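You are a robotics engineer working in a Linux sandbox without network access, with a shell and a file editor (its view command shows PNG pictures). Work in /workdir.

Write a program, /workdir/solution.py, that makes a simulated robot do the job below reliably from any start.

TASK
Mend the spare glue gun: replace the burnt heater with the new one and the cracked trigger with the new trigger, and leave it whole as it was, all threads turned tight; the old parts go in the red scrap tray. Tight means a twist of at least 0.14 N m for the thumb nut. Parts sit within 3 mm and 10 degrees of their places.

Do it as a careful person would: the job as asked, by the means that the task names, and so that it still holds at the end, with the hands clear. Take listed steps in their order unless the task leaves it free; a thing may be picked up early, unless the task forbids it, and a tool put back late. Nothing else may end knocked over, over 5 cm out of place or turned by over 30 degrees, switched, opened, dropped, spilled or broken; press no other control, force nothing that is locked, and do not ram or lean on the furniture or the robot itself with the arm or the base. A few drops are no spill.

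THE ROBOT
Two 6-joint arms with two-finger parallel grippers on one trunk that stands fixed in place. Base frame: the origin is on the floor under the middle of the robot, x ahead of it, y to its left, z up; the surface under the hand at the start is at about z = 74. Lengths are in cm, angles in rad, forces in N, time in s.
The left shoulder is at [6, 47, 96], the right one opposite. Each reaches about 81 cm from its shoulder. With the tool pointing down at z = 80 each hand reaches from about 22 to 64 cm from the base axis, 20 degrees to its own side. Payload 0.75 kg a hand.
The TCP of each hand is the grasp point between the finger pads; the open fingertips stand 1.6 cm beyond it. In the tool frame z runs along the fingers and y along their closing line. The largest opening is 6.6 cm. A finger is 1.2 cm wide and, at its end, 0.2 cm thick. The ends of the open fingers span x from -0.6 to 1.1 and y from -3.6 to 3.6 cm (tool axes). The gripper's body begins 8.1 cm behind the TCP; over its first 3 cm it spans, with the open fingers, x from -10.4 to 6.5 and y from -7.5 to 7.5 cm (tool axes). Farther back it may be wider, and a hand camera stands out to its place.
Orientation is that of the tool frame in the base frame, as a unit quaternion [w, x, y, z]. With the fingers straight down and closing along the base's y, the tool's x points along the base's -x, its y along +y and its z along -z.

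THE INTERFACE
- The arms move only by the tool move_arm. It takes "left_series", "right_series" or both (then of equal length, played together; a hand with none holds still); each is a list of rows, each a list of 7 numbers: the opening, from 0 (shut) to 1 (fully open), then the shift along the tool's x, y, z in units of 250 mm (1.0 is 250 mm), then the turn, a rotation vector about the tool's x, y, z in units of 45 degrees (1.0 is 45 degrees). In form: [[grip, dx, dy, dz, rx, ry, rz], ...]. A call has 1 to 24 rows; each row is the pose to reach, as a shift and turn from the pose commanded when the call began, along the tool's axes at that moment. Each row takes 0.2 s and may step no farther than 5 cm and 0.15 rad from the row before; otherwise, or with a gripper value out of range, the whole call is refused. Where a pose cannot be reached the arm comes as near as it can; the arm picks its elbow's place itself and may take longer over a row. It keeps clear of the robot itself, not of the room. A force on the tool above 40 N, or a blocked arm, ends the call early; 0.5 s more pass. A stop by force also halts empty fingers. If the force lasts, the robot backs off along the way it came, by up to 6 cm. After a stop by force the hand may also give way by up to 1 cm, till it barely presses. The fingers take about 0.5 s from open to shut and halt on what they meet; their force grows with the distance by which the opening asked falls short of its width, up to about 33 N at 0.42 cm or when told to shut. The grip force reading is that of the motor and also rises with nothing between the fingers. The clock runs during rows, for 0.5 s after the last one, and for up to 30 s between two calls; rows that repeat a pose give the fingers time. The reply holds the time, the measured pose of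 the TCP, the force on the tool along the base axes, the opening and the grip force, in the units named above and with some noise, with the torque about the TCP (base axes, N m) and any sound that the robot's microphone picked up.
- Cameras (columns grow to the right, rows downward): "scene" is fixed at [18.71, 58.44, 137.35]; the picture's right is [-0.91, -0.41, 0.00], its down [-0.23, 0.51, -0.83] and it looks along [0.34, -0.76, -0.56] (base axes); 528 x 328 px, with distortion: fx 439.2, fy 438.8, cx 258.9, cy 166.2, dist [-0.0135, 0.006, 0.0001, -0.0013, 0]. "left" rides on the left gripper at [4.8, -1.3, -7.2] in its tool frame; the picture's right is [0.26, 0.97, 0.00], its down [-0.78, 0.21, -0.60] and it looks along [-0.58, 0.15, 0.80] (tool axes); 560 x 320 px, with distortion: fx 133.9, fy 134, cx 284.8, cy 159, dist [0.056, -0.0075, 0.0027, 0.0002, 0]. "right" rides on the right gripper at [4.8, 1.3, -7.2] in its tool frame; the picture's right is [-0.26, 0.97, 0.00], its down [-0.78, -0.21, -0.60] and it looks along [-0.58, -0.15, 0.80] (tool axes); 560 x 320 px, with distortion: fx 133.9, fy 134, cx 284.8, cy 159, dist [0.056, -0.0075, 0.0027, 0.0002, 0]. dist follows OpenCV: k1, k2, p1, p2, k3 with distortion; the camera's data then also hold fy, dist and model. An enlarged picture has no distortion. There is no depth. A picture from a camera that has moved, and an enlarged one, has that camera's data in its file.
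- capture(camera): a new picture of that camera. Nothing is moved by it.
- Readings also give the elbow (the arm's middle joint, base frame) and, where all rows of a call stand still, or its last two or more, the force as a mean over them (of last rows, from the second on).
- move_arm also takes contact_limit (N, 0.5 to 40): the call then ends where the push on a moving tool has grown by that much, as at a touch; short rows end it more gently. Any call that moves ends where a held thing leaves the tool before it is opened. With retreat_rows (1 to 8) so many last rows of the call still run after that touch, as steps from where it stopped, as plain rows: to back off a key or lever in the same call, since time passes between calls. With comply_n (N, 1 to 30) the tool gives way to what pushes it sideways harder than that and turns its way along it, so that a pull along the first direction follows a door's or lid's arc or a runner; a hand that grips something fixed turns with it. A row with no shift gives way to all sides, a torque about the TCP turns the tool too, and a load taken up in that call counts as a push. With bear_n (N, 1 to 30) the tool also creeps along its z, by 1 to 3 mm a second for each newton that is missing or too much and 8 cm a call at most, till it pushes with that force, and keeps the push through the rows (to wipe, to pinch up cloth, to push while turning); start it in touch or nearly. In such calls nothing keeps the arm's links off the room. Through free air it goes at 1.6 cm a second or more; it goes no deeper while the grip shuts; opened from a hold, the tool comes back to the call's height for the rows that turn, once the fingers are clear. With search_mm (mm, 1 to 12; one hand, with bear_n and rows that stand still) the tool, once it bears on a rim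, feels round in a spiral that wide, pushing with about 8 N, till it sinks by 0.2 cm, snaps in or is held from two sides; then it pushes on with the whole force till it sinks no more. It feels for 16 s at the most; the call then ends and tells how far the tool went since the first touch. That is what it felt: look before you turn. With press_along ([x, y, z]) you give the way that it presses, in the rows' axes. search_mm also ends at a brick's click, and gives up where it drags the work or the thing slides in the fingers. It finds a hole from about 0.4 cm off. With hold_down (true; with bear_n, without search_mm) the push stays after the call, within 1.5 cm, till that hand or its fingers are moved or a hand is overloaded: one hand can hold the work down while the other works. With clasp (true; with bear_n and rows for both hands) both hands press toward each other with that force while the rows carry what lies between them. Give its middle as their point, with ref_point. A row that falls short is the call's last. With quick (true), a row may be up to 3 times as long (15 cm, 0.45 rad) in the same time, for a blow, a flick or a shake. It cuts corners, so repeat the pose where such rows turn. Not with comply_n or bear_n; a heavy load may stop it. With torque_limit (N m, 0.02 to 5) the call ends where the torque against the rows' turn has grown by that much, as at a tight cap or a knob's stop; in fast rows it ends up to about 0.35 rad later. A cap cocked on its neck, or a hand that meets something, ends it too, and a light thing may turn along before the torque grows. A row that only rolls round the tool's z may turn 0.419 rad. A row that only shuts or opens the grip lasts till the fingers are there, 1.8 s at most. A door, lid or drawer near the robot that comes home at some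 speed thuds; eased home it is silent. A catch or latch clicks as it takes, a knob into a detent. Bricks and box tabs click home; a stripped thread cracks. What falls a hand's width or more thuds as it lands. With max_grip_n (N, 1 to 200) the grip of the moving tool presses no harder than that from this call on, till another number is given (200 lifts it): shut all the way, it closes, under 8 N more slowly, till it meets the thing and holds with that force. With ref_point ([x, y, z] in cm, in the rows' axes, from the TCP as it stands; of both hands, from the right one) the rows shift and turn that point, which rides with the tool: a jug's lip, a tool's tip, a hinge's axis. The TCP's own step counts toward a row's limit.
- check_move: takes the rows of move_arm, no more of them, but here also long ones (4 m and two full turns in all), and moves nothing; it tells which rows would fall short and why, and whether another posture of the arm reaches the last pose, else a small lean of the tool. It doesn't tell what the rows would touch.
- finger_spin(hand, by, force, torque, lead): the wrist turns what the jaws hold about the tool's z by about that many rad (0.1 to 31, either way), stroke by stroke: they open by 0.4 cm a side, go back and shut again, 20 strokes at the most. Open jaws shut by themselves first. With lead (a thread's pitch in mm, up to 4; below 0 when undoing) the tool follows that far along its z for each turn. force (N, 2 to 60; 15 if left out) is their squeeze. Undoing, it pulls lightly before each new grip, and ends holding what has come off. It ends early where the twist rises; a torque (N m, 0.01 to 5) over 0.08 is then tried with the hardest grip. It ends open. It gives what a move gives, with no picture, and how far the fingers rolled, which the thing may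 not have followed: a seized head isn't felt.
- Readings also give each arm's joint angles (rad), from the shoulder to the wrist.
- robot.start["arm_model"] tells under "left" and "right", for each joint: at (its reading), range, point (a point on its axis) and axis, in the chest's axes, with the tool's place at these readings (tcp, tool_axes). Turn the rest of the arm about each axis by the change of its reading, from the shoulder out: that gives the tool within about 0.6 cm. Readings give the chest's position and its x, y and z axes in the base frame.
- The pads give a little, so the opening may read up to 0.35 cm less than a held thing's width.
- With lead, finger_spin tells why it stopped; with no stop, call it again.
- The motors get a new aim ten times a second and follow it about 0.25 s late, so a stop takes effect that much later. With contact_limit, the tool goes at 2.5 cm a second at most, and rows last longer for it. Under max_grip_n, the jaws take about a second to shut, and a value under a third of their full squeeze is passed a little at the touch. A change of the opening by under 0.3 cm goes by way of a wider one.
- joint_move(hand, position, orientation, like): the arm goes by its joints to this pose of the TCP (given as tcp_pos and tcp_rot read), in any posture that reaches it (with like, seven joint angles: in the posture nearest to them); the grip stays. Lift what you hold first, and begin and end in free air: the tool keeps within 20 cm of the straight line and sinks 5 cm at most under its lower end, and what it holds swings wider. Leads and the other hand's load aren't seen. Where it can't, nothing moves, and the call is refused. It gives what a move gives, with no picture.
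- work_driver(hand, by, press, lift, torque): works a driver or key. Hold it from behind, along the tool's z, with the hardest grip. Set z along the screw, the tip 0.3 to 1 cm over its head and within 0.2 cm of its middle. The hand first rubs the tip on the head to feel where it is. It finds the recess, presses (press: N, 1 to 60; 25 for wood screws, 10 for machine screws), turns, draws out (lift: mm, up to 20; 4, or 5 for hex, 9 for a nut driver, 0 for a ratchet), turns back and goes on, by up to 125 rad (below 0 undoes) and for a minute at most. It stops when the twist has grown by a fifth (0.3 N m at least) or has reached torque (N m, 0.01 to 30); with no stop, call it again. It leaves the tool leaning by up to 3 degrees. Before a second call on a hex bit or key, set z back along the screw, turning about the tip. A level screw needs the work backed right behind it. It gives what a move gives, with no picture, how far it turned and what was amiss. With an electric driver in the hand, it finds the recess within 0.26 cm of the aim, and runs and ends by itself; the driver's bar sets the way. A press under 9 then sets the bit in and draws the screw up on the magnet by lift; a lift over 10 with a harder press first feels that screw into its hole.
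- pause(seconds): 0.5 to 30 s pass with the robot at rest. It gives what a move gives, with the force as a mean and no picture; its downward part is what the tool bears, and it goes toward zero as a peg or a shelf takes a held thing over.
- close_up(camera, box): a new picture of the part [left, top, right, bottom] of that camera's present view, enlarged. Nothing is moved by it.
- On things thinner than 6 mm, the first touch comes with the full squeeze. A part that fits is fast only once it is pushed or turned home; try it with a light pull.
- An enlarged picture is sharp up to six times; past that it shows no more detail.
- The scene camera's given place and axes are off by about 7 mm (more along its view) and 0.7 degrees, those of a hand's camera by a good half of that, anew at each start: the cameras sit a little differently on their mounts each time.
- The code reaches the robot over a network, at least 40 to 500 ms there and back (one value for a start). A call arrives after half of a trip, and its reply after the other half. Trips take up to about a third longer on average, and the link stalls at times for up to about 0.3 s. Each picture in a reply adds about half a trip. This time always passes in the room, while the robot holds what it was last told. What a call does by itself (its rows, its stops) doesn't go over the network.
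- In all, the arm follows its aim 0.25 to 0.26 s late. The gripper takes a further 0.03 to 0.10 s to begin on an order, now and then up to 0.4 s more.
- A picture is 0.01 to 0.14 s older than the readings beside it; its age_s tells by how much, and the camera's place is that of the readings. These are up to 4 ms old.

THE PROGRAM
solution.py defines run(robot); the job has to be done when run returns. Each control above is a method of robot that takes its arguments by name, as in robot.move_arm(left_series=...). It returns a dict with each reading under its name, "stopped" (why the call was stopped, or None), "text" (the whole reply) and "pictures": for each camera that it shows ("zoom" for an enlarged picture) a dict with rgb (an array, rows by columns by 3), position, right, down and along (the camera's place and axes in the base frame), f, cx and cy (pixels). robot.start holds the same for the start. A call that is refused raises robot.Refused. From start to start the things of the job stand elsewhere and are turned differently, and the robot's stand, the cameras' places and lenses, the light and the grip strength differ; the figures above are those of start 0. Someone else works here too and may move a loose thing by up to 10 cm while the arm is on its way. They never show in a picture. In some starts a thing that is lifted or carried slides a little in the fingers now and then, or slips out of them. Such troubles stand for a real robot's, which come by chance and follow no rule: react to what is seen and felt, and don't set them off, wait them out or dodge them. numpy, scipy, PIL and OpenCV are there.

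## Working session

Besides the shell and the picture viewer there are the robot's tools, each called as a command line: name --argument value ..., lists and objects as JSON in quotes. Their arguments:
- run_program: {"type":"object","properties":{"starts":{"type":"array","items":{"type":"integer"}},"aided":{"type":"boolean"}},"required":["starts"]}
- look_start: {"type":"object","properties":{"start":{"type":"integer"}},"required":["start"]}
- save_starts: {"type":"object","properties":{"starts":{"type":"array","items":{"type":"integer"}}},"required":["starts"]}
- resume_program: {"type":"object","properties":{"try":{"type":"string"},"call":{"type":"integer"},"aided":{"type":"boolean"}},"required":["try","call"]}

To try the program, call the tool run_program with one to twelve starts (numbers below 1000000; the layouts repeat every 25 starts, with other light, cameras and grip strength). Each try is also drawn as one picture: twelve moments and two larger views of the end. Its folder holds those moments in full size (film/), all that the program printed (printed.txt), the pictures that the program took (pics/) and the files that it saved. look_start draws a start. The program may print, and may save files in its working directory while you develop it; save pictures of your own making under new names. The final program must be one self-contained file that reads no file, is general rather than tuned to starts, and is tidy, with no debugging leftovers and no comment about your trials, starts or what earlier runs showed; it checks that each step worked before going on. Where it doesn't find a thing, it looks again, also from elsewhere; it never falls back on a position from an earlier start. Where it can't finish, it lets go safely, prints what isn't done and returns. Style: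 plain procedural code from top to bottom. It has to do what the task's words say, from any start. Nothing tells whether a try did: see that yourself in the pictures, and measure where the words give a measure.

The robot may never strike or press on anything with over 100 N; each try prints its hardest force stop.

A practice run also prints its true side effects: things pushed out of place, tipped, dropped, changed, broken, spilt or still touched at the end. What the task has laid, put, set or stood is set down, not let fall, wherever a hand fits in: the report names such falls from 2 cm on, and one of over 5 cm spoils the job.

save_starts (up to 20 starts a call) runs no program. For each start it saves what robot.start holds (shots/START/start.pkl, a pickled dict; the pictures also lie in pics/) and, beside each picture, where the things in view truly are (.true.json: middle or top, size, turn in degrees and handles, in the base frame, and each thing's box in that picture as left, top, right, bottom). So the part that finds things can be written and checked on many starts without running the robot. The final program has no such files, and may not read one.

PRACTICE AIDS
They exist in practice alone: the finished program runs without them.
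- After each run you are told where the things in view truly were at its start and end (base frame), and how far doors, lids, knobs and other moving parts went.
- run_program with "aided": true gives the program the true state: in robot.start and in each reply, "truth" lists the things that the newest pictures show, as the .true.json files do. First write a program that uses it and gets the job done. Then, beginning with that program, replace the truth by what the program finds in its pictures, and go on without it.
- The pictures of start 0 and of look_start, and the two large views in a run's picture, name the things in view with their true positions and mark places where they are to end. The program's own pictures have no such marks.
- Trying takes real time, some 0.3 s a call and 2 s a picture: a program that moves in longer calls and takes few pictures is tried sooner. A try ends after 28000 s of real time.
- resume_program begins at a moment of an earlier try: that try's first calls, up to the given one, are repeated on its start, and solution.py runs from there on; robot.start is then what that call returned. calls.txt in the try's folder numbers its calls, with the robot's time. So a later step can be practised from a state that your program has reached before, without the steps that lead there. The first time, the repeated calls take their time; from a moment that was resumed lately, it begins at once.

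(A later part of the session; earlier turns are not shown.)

```bash
cd /workdir && cat src/e_see.py tools/old_job.py
```

```text
# ---------------------------------------------------------------- things and where they are

# Colours, as ranges of red, blue and light against the bench's beige (logarithms).
COLOURS = {"green": ((-9, -0.35), (-9, 9), (-1.3, 9)), "red": ((0.4, 9), (-0.3, 9), (-9, 9)), "orange": ((0.22, 0.9), (-9, -0.13), (-9, 9)),
           "brass": ((-0.15, 0.3), (-9, -0.2), (-9, 9)), "dark": ((-0.3, 0.35), (-0.2, 9), (-9, -0.5))}
SEEN = 0.45
ON_BENCH = (0.5, 0.5, 0.15, 0.3, 0.3, 5)
ANYHOW = (0.5, 0.5, 0.5, 10, 10, 10)


def new_thing(job, name, kind, on=None, seat=None, **more):
    """A thing of the job. One that is on another moves with it; one without a pose has not been found yet."""
    thing = {"turns": (0,), "rolls": (0,), **KINDS[kind], "name": name, "kind": kind, "on": on, "lost": on is None, **more}
    thing["pose"] = None if on is None else on["pose"] @ (SEATS[kind] if seat is None else seat)
    thing["dots"] = dots_on(thing["shape"], 0.35)
    job["things"].append(thing)
    return thing


def middle_of(thing, M=None):
    return apply(thing["pose"] if M is None else M, (thing["dots"].min(0) + thing["dots"].max(0)) / 2)


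def shift(job, thing, M):
    for other in job["things"]:
        if other["on"] is thing:
            other["pose"] = M @ inv(thing["pose"]) @ other["pose"]
    thing["pose"] = M


def known(job, *but):
    return [thing for thing in job["things"] if not thing["lost"] and not any(thing is other for other in but)]


def outside_of(job, thing):
    """The shape that a thing shows, and the things near it that may hide it. The gun's body shows together with its cover."""
    lids = [other for other in known(job) if other["on"] is thing and other["kind"] == "cover"]
    shape = join(thing["shape"], *[moved(lid["shape"], inv(thing["pose"]) @ lid["pose"]) for lid in lids])
    near = [other for other in known(job, thing, *lids) if thing["pose"] is not None and norm(middle_of(other) - middle_of(thing)) < 16]
    return shape, [(other["shape"], other["pose"]) for other in near]


def refit(job, pics, thing, spread, span=0.0, turn=0.0, reach=9):
    """Corrects a thing's pose by the pictures, if they show it. Returns how well they do."""
    shape, others = outside_of(job, thing)
    M, score = fit(pics, shape, thing["pose"], spread, span, turn, others, reach)
    if score > SEEN:
        shift(job, thing, M)
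    return score


def hues(pic):
    if "hues" not in pic:
        r, g, b = np.moveaxis(np.log(cv2.GaussianBlur(pic["rgb"].astype(np.float32), (0, 0), 1.0) + 4), 2, 0)
        values = np.dstack([r - g, b - g, g])
        beige = (g > np.percentile(g, 40)) & (r - g > -0.1) & (r - g < 0.45) & (b - g < 0)
        pic["hues"] = values - np.median(values[beige] if beige.any() else values[0], axis=0)
    return pic["hues"]


def coloured(pic, colour):
    """Which pixels have a colour, the fingers aside."""
    low, high = np.array(COLOURS[colour]).T
    mask = ((hues(pic) > low) & (hues(pic) < high)).all(2).astype(np.uint8)
    for corners in np.clip(pixels(pic, pic["fingers"]), -4000, 4000).astype(np.int32):
        cv2.fillConvexPoly(mask, corners, 0)
    return cv2.morphologyEx(mask, cv2.MORPH_OPEN, np.ones((3, 3), np.uint8))


def on_plane(pic, uv, height):
    rays = np.c_[(uv - (pic["cx"], pic["cy"])) / pic["f"], np.ones(len(uv))] @ pic["pose"][:3, :3].T
    return pic["pose"][:3, 3] + rays * (height - pic["pose"][2, 3]) / np.minimum(rays[:, 2:], -0.2)


def patches(job, pic, thing):
    """The middles of the patches of a thing's colour and size in a picture, likeliest first."""
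    if not thing["colour"]:
        return []
    labels, found = cv2.connectedComponents(coloured(pic, thing["colour"]))[1], []
    for label in np.flatnonzero(np.bincount(labels.ravel())[1:] > 30) + 1:
        points = on_plane(pic, np.argwhere(labels == label)[:, ::-1], job["floor"] + thing["spot"][2])
        depth = apply(inv(pic["pose"]), points)[:, 2]
        areas = depth ** 3 / pic["f"] ** 2 / (pic["pose"][2, 3] - points[:, 2])
        size = np.log(areas.sum() / thing["area"])
        if -1.0 < size < 1.0:
            found.append((abs(size), np.average(points, 0, areas)))
    return [point for _, point in sorted(found, key=lambda patch: patch[0])[:3]]


def in_view(pic, thing, M):
    """The share of a thing that lies in the picture and not behind the fingers."""
    points = apply(inv(pic["pose"]) @ M, thing["dots"][::len(thing["dots"]) // 100 + 1])
    return (in_picture(pic, pixels(pic, points)) & ~hidden(points, pic["fingers"])).mean()


def search(job, pic, thing, points, slopes=(np.zeros(3),)):
    """The pose that suits a picture best, with the thing's spot near one of the points, turned anyhow and sloping in one of these ways."""
    shape = GUN if thing["kind"] == "body" else thing["shape"]
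    blockers, tries = blockers_in(pic, []), []
    span = 2.0 if thing["area"] > 50 else 1.2
    for point in points:
        for slope in slopes:
            for yaw in range(0, 360 // len(thing["turns"]), 24):
                M = flat(*point, yaw) @ pose(R=rot(np.radians(slope))) @ pose(-np.array(thing["spot"]))
                tries.append(rough_fit(pic, shape, M, span, 12, blockers, 70))
    spread = ANYHOW if len(slopes) > 1 else (0.5, 0.5, 0.8, 2, 2, 5)
    tries = [fit([pic], shape, M, spread, reach=14) for M, _ in sorted(tries, key=lambda t: -t[1])[:2 + len(slopes)]]
    return max([(M, score * in_view(pic, thing, M) ** 0.5) for M, score in tries], key=lambda t: t[1], default=(None, 0.0))


# ---------------------------------------------------------------- looking with the hands

CARRY = 4.6
LOOKOUTS = [(42, -4), (38, -26), (54, -24), (54, -4), (30, -8), (44, -42), (36, 14), (52, 16), (62, -38), (28, -38), (40, 32)]
SLOPES = [np.zeros(3)] + [25 * heading(a) for a in (0, 90, 180, 270)]
ON_EDGE = [np.array([0, 90, 0]), np.array([0, -90, 0]), np.array([90, 0, 0])]


def rise(hand, job, height=CARRY + 0.6):
    """Lifts the hand, with its load, straight up to a height over the board."""
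    lift = job["floor"] + height - lowest(hand, hand["at"])
    if lift > 3:
        move(hand, raised(hand["at"], lift))
    elif lift > 0.25:
        glide(hand, raised(hand["at"], lift), straight=True)


def rest(hand, job):
    """Takes a hand out of the way, to its own side."""
    if not hand["resting"]:
        rise(hand, job, 9)
        travel(hand, pose((36, 42 * hand["side"], job["floor"] + 25), tool_down(0)))
        hand["resting"] = True


def take_turn(hand, job):
    """Makes room for one hand to work. At its first turn it learns where it truly is."""
    for other in job["hands"]:
        if other is not hand:
            rest(other, job)
    hand["resting"] = False
    if not hand["trued"] and not job["gun"]["lost"]:
        study_gun(hand, job)


def hand_for(job, point):
    """The hand to look at a place with: one that is at work, if it gets near."""
    return min(job["hands"], key=lambda hand: max(distance(hand, point), 62) + 3 * hand["resting"] + 4 * (not hand["trued"]) + 0.1 * hand["side"])


def view_from_above(hand, job, point, height, radius, turn=0.0):
    """Takes the open hand over a place and returns a picture of it."""
    way, far = bearing(hand, point), distance(hand, point)
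    tool = pose((*(np.asarray(point)[:2] + heading(way)[:2] * min(1.8, 63 - far)), job["floor"] + height),
                tool_down(way + turn, np.clip(2 * (far - 53), 0, 22), way))
    for _ in range(15):
        if margin(hand, tool) < 0:
            tool = pose(-heading(way)) @ tool
    ask_opening(hand, FULL_OPENING)
    rise(hand, job)
    travel(hand, tool)
    return close_view(hand, level(ring(radius, *point[:2], n=8), job["floor"] + 1))


def study_gun(hand, job):
    """Looks at the gun from several sides and corrects the hand's readings by what it sees."""
    gun, views = job["gun"], []
    G, shape = gun["pose"], outside_of(job, gun)[0]
    way = bearing(hand, G[:3, 3])
    middle = G[:3, 3] + heading(way) * min(0, 55 - distance(hand, G[:3, 3]))
    ask_opening(hand, FULL_OPENING)
    for out, up, yaw, lean in ((0, 14, 0, 0), (0, 14, 120, 0), (4, 10, 50, 20), (4, 10, -50, 20), (0, 14, -120, 0), (0, 9, 0, 0)):
        target = pose(middle + out * heading(way) + (0, 0, up), tool_down(way + yaw, lean, way))
        if margin(hand, target) < 0:
            continue
        travel(hand, target)
        if not views and not find_mount(hand):
            continue
        pic = close_view(hand, apply(G, level(OUTLINE, 2)))
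        seen = fit([pic], shape, G, (1, 1, 1, 3, 3, 3), 2.0 if views else 3.5, 6, reach=14)[0]
        seen, score = fit([pic], shape, seen, (1, 1, 1, 3, 3, 3), 0.4, 1)
        if score > 0.55:
            G = seen
            views.append((hand["joints"], inv(pic["pose"]) @ seen))
    if len(views) < 3:
        raise Setback("the %s camera doesn't show the gun well" % hand["name"])
    G, spread = true_up(hand, views, G)
    print("   trued", ps(G), round(spread, 3), len(views))  # DEV
    if any(other["trued"] for other in job["hands"]):
        hand["base"] = gun["pose"] @ inv(G)
        locate(hand, hand["read"])
    else:
        shift(job, gun, G)
        job["floor"] = G[2, 3]
    hand["trued"] = True


def taken(job, thing, point):
    """Whether a small thing that is known lies at a point."""
    return any(other["kind"] in ("nut", "heater") and norm((apply(other["pose"], other["dots"]) - point)[:, :2], axis=1).min() < 0.4
               for other in known(job, thing) if other["on"] is None)


def inspect(job, thing, point):
    """Looks for a thing near a point, closely and from two sides. Returns whether it is there."""
    hand = hand_for(job, point)
    take_turn(hand, job)
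    big = thing["area"] > 50
    height, radius = (15, 11) if big else (8.5, 6.5)
    first = view_from_above(hand, job, point, height, radius, -30)
    points = [p for p in patches(job, first, thing) if norm((p - point)[:2]) < radius and not taken(job, thing, p)]
    if not thing["colour"]:
        points = [point + (x, y, 0) for x in (-2.4, 0, 2.4) for y in (-2.4, 0, 2.4)]
    M, score = search(job, first, thing, points)
    if score < 0.62 and not big:
        M, score = max((M, score), search(job, first, thing, points, SLOPES + ON_EDGE), key=lambda t: t[1])
    if score < 0.35:
        return False
    shape = GUN if thing["kind"] == "body" else thing["shape"]
    second = view_from_above(hand, job, middle_of(thing, M), height, radius, 30)
    if hand["trued"]:
        M, score = fit([second, first], shape, M, ANYHOW, reach=14)
    else:
        M, score = fit([second], shape, M, ANYHOW, 2.0, 5, reach=14)
    print("   inspect", thing["name"], ps(M), round(tilt_of(M)), round(score, 2))  # DEV
    if score < 0.5:
        return False
    M = min([M @ about(middle_of(thing, np.eye(4)), rot([np.radians(roll), 0, 0])) for roll in thing["rolls"]], key=tilt_of)
    if tilt_of(M) < 5:
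        M = about(middle_of(thing, M), flat(yaw=yaw_of(M))[:3, :3] @ M[:3, :3].T) @ M
    if thing["pose"] is None:
        thing["pose"] = M
    shift(job, thing, M)
    thing["lost"], thing["on"] = False, None
    return True


def find(job, thing):
    """Finds a thing: first where it was last, then from above that place and from the other lookouts."""
    places = [np.array([x, y, job["floor"]]) for x, y in LOOKOUTS]
    if thing["pose"] is not None:
        last = np.r_[apply(thing["pose"], thing["spot"])[:2], job["floor"] + thing["spot"][2]]
        if inspect(job, thing, last):
            return
        places = [last] + sorted(places, key=lambda place: norm(place - last))
        job["overviews"].clear()
    for place in places:
        key = tuple(place[:2])
        if key not in job["overviews"]:
            hand = hand_for(job, place)
            take_turn(hand, job)
            job["overviews"][key] = view_from_above(hand, job, place, 18, 14)
        pic = job["overviews"][key]
        for point in patches(job, pic, thing):
            if not taken(job, thing, point) and search(job, pic, thing, [point])[1] > 0.3 and inspect(job, thing, point):
                return
    raise Trouble("the %s isn't to be seen" % thing["name"])
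# ---------------------------------------------------------------- looking at the gun

def heading(degrees):
    return np.array([np.cos(np.radians(degrees)), np.sin(np.radians(degrees)), 0])


def distance(hand, point):
    return norm((np.asarray(point) - hand["points"][1])[:2])


def study_gun(hand, job):
    """Looks at the gun from several sides and corrects the hand's readings by what it sees."""
    G, views = job["gun"], []
    way = bearing(hand, G[:3, 3])
    middle = G[:3, 3] + heading(way) * min(0, 55 - distance(hand, G[:3, 3]))
    for out, up, yaw, lean in ((0, 14, 0, 0), (0, 14, 120, 0), (4, 10, 50, 20), (4, 10, -50, 20), (0, 14, -120, 0), (0, 9, 0, 0)):
        target = pose(middle + out * heading(way) + (0, 0, up), tool_down(way + yaw, lean, way))
        if margin(hand, target) < 0:
            continue
        travel(hand, target)
        if not views and not find_mount(hand):
            raise Trouble("the %s camera doesn't show the fingers" % hand["name"])
        pic = close_view(hand, apply(G, level(OUTLINE, 2)))
        seen, score = fit([pic], job["gun shape"], G, (1, 1, 1, 3, 3, 3), 2.0, 6)
        seen, score = fit([pic], job["gun shape"], seen, (1, 1, 1, 3, 3, 3), 0.4, 1)
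        print("   view", ps(seen), round(score, 2))
        if score > 0.6:
            G = seen
            views.append((hand["joints"], inv(pic["pose"]) @ seen))
    if len(views) < 3:
        raise Trouble("the %s camera doesn't show the gun well" % hand["name"])
    G, spread = true_up(hand, views, G)
    print("   trued", ps(G), spread, np.degrees(hand["offsets"]).round(2), ps(hand["mount"]))
    if any(other["trued"] for other in job["hands"]):
        hand["base"] = job["gun"] @ inv(G)
        locate(hand, hand["read"])
    else:
        job["gun"] = G
    hand["trued"] = True


# ---------------------------------------------------------------- thumb nuts

def nut_grip(foot, yaw, lean):
    """The tool's pose on a nut whose underside is at this point."""
    return pose(foot + np.array([0, 0, 0.38 + 0.2 * np.sin(np.radians(lean))]), tool_down(yaw, lean, yaw)) @ pose((-0.5 if lean else 0, 0, -TIP))


def nut_stroke(hand, foot):
    """The least lean with which the hand can turn a nut there, and how far it turns to either side (degrees)."""
    for lean, sweep in ((0, 150), (10, 75), (15, 70), (20, 65), (25, 60), (25, 50), (30, 45), (30, 35)):
        if all(margin(hand, nut_grip(foot, bearing(hand, foot) + turn, lean)) > 0 for turn in (-sweep, sweep)):
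            return lean, sweep
    return None


def turn_about(hand, point, angle, lean, rise=0.0, **options):
    """Turns the tool about the upright line through a point (degrees, anticlockwise from above)."""
    if not lean:
        count = int(abs(angle) / 23.2) + 1
        return play(hand, [hand["aim"] @ flat(yaw=-angle * (k + 1) / count) for k in range(count)], **options)
    count = int(abs(angle) / 7.9) + 1
    shares = np.arange(1, count + 1) / count
    options["bearing_down"] = not rise
    return follow(hand, [pose((0, 0, rise * min(1, 4 * s))) @ about(point, rot([0, 0, np.radians(angle * s)])) @ hand["at"] for s in shares], **options)


def see_nut(hand, job, stud, height):
    """Looks at the gun round a stud. Returns the height of the nut on it, and how well the nut was seen."""
    G = job["gun"]
    nut = pose((*stud, height))
    pic = close_view(hand, around(apply(G, nut[:3, 3]), 4.5))
    seen, score = fit([pic], join(COVER, SHELL), G, (0.3, 0.3, 0.1, 0.3, 0.3, 0.5), 0.4, 0, [(NUT, G @ nut)])
    if score > 0.6:
        job["gun"] = G = seen
    nut, nut_score = fit([pic], NUT, G @ nut, (0.02, 0.02, 0.3, 0.1, 0.1, 0.1), reach=14)
    print("   gun", ps(seen), round(score, 2), "nut", (inv(G) @ nut)[:3, 3], round(nut_score, 2))
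    return (inv(G) @ nut)[2, 3], nut_score


def raised(M, height):
    return pose((0, 0, height)) @ M


def undo_nut(hand, job, stud):
    """Turns a nut off its stud and lifts it."""
    height, spare, turned = NUT_SEAT, 0, 0
    foot = apply(job["gun"], (*stud, height))
    (lean, sweep), way = nut_stroke(hand, foot), bearing(hand, foot)
    ask_opening(hand, 3.2)
    travel(hand, raised(nut_grip(foot, way - sweep, lean), 5))
    reach_pose(hand, raised(nut_grip(foot, way - sweep, lean), 2), 0.12, 2)
    for stroke in range(60):
        t = time.time()
        height, score = see_nut(hand, job, stud, height)
        foot = apply(job["gun"], (*stud, height))
        grip = nut_grip(foot, way - sweep, lean)
        err = lambda yaw: (hand['at'][:3, 3] - nut_grip(foot, yaw, lean)[:3, 3]).round(2)
        miss = hand["at"][:3, 3] - grip[:3, 3]
        if norm(miss[:2]) > 0.2 or abs(miss[2]) > 0.2:
            reach_pose(hand, grip, 0.13, 3, 0.7)
        e0 = err(way - sweep)
        ask_opening(hand, 0)
        reply = turn_about(hand, foot, 2 * sweep, lean, max_grip_n=20 if stroke < 2 else 10)
        turned += 2 * sweep
        print(stroke, turned, miss.round(2), e0, err(way + sweep), hand["opening"], round(time.time() - t), hand["robot"].clock)
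        spare += 2 * sweep if height > 3.34 else 0
        if spare >= 300:
            move(hand, raised(hand["at"], 2.5), 0.5)
            return
        ask_opening(hand, 3.2)
        turn_about(hand, foot, -2 * sweep, lean, 0.1)
    raise Trouble("a nut doesn't come off")
```

```bash
cd /workdir && head -c 6000 runs/020_start0/printed.txt; ls runs/020_start0 runs/020_start0/film; echo; head -c 5000 runs/019_start0/printed.txt
```

```text
   inspect tray [ 43.5  -19.16  74.93] rv[ 1.2 -0.2 74. ] 1 0.82
   inspect new heater [ 51.63 -33.8   74.77] rv[  0.7   0.  -22. ] 1 0.83
   inspect new trigger [32.62 -4.68 74.95] rv[ -1.1  -0.3 168.7] 1 0.77
   inspect nut [ 32.79 -10.24  74.9 ] rv[ 1.2 -1.2 35.2] 2 0.66
   inspect nut [28.65 -9.93 75.02] rv[-2.3  4.1 -0.1] 5 0.7
## checkpoint found at call 184, t=384.0
  plan cover right [43.21 -5.5  78.6 ] rv[-17.4 171.2   1.2] [30.85 11.66 74.91] rv[  0.    0.  -59.9] True 384.0
   see cover [0.  0.  1.3] rv[ 0.  0. -0.] 0.87
   gripped cover 4.29 [-0.26 -0.28 -0.48] [-0.61 -0.29 -0.69]
   load [-0.14 -0.02  0.01] rv[-0.5 -0.5  0.1] 0.34 loose [-0.19 -0.13  0.08] rv[-7.3  1.3 -0.4] 0.57
   put cover [0.19 0.22 1.18] [0.29 0.51 1.8 ]
   see cover [-12.81 -12.7    0.  ] rv[ 0.  0. 30.] 0.37
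Again: the cover doesn't lie where it was put
   inspect cover [31.5  12.69 76.32] rv[ -0.1   0.4 -60.2] 0 0.91
  plan cover right [32.84  8.25 78.62] rv[-165.4  -62.4  -11.6] [31.08 11.78 74.98] rv[ -0.    0.  -60.9] True 416.7
   see cover [-13.69 -12.24   1.32] rv[ 0.2  0.1 30.7] 0.87
   gripped cover 4.25 [-0.07  0.03 -0.01] [-0.09 -0.16 -0.52]
   load [-0.18 -0.1   0.03] rv[ 0.3  0.1 -0.2] 0.82 loose [-0.17 -0.1   0.04] rv[ 0.2  0.1 -0.2] 0.81
   put cover [0.1  0.74 2.03] [0.14 0.72 1.35]
   see cover [-12.81 -12.7    0.  ] rv[ 0.  0. 30.] 0.21
Again: the cover doesn't lie where it was put
   inspect cover [30.66 12.33 77.76] rv[ -2.6   6.4 -60.5] 7 0.81
  plan cover right [32.22  7.85 79.82] rv[-163.2  -60.4   -2.6] [31.08 11.78 74.98] rv[ -0.    0.  -60.9] True 444.5
   see cover [-13.34 -13.04   2.68] rv[-5.1  3.2 30.9] 0.86
   gripped cover 4.26 [-0.01 -0.16 -0.31] [ 0.05 -0.17 -0.35]
   load [-0.21 -0.03 -0.01] rv[0.  0.1 0.2] 0.81 loose [-0.21 -0.03 -0.02] rv[0.1 0.1 0.2] 0.81
   put cover [0.08 0.66 1.7 ] [0.22 0.39 0.71]
   see cover [-12.81 -12.7    0.  ] rv[ 0.  0. 30.] 0.19
Again: the cover doesn't lie where it was put
   inspect cover [31.12 12.47 77.57] rv[ -1.4   6.8 -59.8] 7 0.88
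  plan cover right [32.72  7.97 79.54] rv[-161.9  -61.    -3.6] [31.08 11.78 74.98] rv[ -0.    0.  -60.9] True 472.5
   see cover [-13.48 -12.61   2.61] rv[-4.8  3.3 31.1] 0.86
   gripped cover 4.24 [-0.02 -0.05 -0.17] [ 0.16 -0.01 -0.01]
   load [-0.2  -0.02 -0.03] rv[-0.3  0.1 -0. ] 0.8 loose [-0.21 -0.03 -0.03] rv[-0.4  0.2 -0.1] 0.8
   put cover [0.26 0.65 1.83] [0.29 0.77 1.93]
   see cover [-12.81 -12.7    0.  ] rv[ 0.  0. 30.] 0.23
Again: the cover doesn't lie where it was put
   inspect cover [31.29 12.53 77.56] rv[ -1.5   6.7 -60.3] 7 0.91
  plan cover right [32.84  8.02 79.54] rv[-162.3  -60.2   -3.5] [31.08 11.78 74.98] rv[ -0.    0.  -60.9] True 500.4
   see cover [-13.54 -12.41   2.58] rv[-4.7  3.2 30.5] 0.88
   gripped cover 4.24 [-0.06 -0.15 -0.5 ] [-0.03 -0.26 -0.66]
   load [-0.17 -0.13  0.13] rv[ 0.7 -0.7  0.6] 0.7 loose [-0.17 -0.15  0.25] rv[-0.1  0.2  0.6] 0.82
   put cover [-0.04  0.38  0.95] [0.16 0.32 0.74]
   see cover [-12.81 -12.7    0.  ] rv[ 0.  0. 30.] 0.17
Again: the cover doesn't lie where it was put
TROUBLE the cover didn't get to its place
runs/020_start0:
calls.txt
ck_found.pkl
film
film.png
log.pkl
pics
pics.pkl
printed.txt
solution.py
times.txt

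runs/020_start0/film:
00_346s.png
01_365s.png
02_365s.png
03_388s.png
04_408s.png
05_430s.png
06_430s.png
07_453s.png
08_478s.png
09_506s.png
10_506s.png
11_523s.png

   inspect tray [ 43.5  -19.17  74.91] rv[ 1.1  0.1 74. ] 1 0.84
   inspect new heater [ 51.64 -33.79  74.74] rv[  0.7   0.1 -22. ] 1 0.83
   inspect new trigger [32.64 -4.7  74.95] rv[ -2.1   0.2 168.7] 1 0.77
   inspect nut [ 49.4  -32.11  75.96] rv[ 88.4 -14.7 -16.1] 89 0.57
   inspect nut [28.72 -9.86 74.76] rv[-0.3 -1.2 34.4] 1 0.78
## checkpoint found at call 184, t=385.1
  plan cover right [43.21 -5.5  78.6 ] rv[-17.4 171.2   1.2] [30.85 11.66 74.91] rv[  0.    0.  -59.9] True 385.1
   see cover [0.  0.  1.3] rv[-0. -0. -0.] 0.87
   gripped cover 4.23 [-0.1  -0.07 -0.31] [-0.11 -0.09 -0.34]
   load [-0.19  0.07  0.01] rv[-0.2 -0.1 -0.2] 0.78 loose [-0.21  0.07  0.13] rv[-0.6  1.1 -0.3] 0.77
   put cover [-0.16 -0.15 -0.3 ] [-0.04  0.04  0.19]
   see cover [-12.83 -12.75   0.05] rv[-0.   0.1 30.1] 0.89
ew heater[50.4, -33.0, 76.2]/-21 w trigger[32.3, -2.1, 76.2]/169 ck feeder[48.1, -5.1, 76.5]/-90 gun cover[30.5, 12.1, 76.0]/-60 thumb nut[28.4, -9.6, 75.8]/37 thumb nut[32.4, -9.9, 75.8]/-45 nt heater[48.2, 4.3, 76.5]/-90 d trigger[43.1, -1.7, 76.4]/-89/t3  gun body[43.2, -0.8, 77.1]/-90 crap tray[43.3, -18.9, 76.4]/-105
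## checkpoint cover at call 210, t=408.4
  plan link right [47.02 -4.25 78.5 ] rv[168.1 -64.3  -0. ] [ 32.62 -14.25  74.95] rv[ 0.   0.  29.1] True 408.4
   see link [3.3  3.81 2.  ] rv[-0.2  0.1 49.5] 0.68
   gripped link 0.98 [0.07 0.13 0.34] [ 0.03 -0.04 -0.38]
   load [-0.11 -0.02 -0.02] rv[ 0.1  0.5 -0.4] 0.66 loose [-0.15 -0.   -0.09] rv[ 0.4  2.1 -0.2] 0.75
   put link [0.18 0.09 0.38] [0.11 0.09 0.41]
   see link [ 13.1  -10.54   0.2 ] rv[  0.1  -0.1 120.5] 0.72
ew heater[50.4, -33.0, 76.2]/-21 w trigger[32.3, -2.1, 76.2]/169 gger link[32.5, -13.8, 75.6]/31 gun cover[30.5, 12.1, 76.0]/-60 thumb nut[28.4, -9.6, 75.8]/37 thumb nut[32.4, -9.9, 75.8]/-45 nt heater[48.2, 4.3, 76.5]/-90 d trigger[43.1, -1.7, 76.4]/-91/t3 crap tray[43.3, -18.9, 76.4]/-105  gun body[43.2, -0.8, 77.1]/-90
## checkpoint link at call 233, t=431.6
  plan burnt heater right [48.59  1.79 77.9 ] rv[-113.8 -111.9  -26.2] [ 42.68 -15.31  75.31] rv[  0.  -0. 164.] True 431.6
   see burnt heater [-3.96  4.94  0.52] rv[-2.8 -2.1  0.1] 0.83
   gripped burnt heater 1.96 [-0.01  0.01 -0.2 ] [-0.02 -0.06 -0.48]
   load [-0.03  0.03  0.01] rv[0.1 0.4 0.4] 0.67 loose [-0.13  0.02 -0.13] rv[0.1 2.9 0.1] 0.75
   put burnt heater [0.35 0.34 0.39] [0.22 0.24 0.36]
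   see burnt heater [14.16 -0.45  0.37] rv[  -0.4   -0.1 -106.3] 0.74
ew heater[50.4, -33.0, 76.2]/-21 w trigger[32.3, -2.1, 76.2]/169 ck feeder[48.1, -5.1, 76.5]/-90 gun cover[30.5, 12.1, 76.0]/-60 thumb nut[28.4, -9.6, 75.8]/37 thumb nut[32.4, -9.9, 75.8]/-45 nt heater[43.8, -15.2, 76.6]/164 d trigger[43.1, -1.7, 76.4]/-91/t3 crap tray[43.3, -18.8, 76.4]/-106  gun body[43.2, -0.8, 77.1]/-90
## checkpoint oh at call 258, t=465.6
  plan cracked trigger right [43.26 -1.35 77.48] rv[-179.4   14.5    0.2] [ 43.08 -22.01  75.22] rv[  0.1   0.4 -76.1] True 465.6
   see cracked trigger [0.46 2.27 0.46] rv[ 1.7 -0.5 -0.2] 0.59
   gripped cracked trigger 1.43 [-0.01  0.01  0.07] [ 0.05 -0.07 -0.1 ]
   load [-0.08 -0.1  -0.05] rv[-0.1 -0.   1.8] 0.7 loose [-0.09 -0.11 -0.1 ] rv[-0.2 -0.1  1.7] 0.71
   put cracked trigger [0.06 0.1  0.18] [0.09 0.08 0.26]
   see cracked trigger [20.42 -0.6   0.38] rv[-0.3  0.7 12.9] 0.69
ew heater[50.4, -33.0, 76.2]/-21 w trigger[32.3, -2.1, 76.2]/169 gun cover[30.5, 12.1, 76.0]/-60 thumb nut[28.4, -9.6, 75.8]/37 thumb nut[32.4, -9.9, 75.8]/-45 nt heater[43.7, -15.2, 76.6]/164 d trigger[40.4, -22.3, 76.6]/-76 crap tray[43.3, -18.9, 76.4]/-106  gun body[43.2, -0.8, 77.1]/-90
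## checkpoint ot at call 283, t=486.7
```

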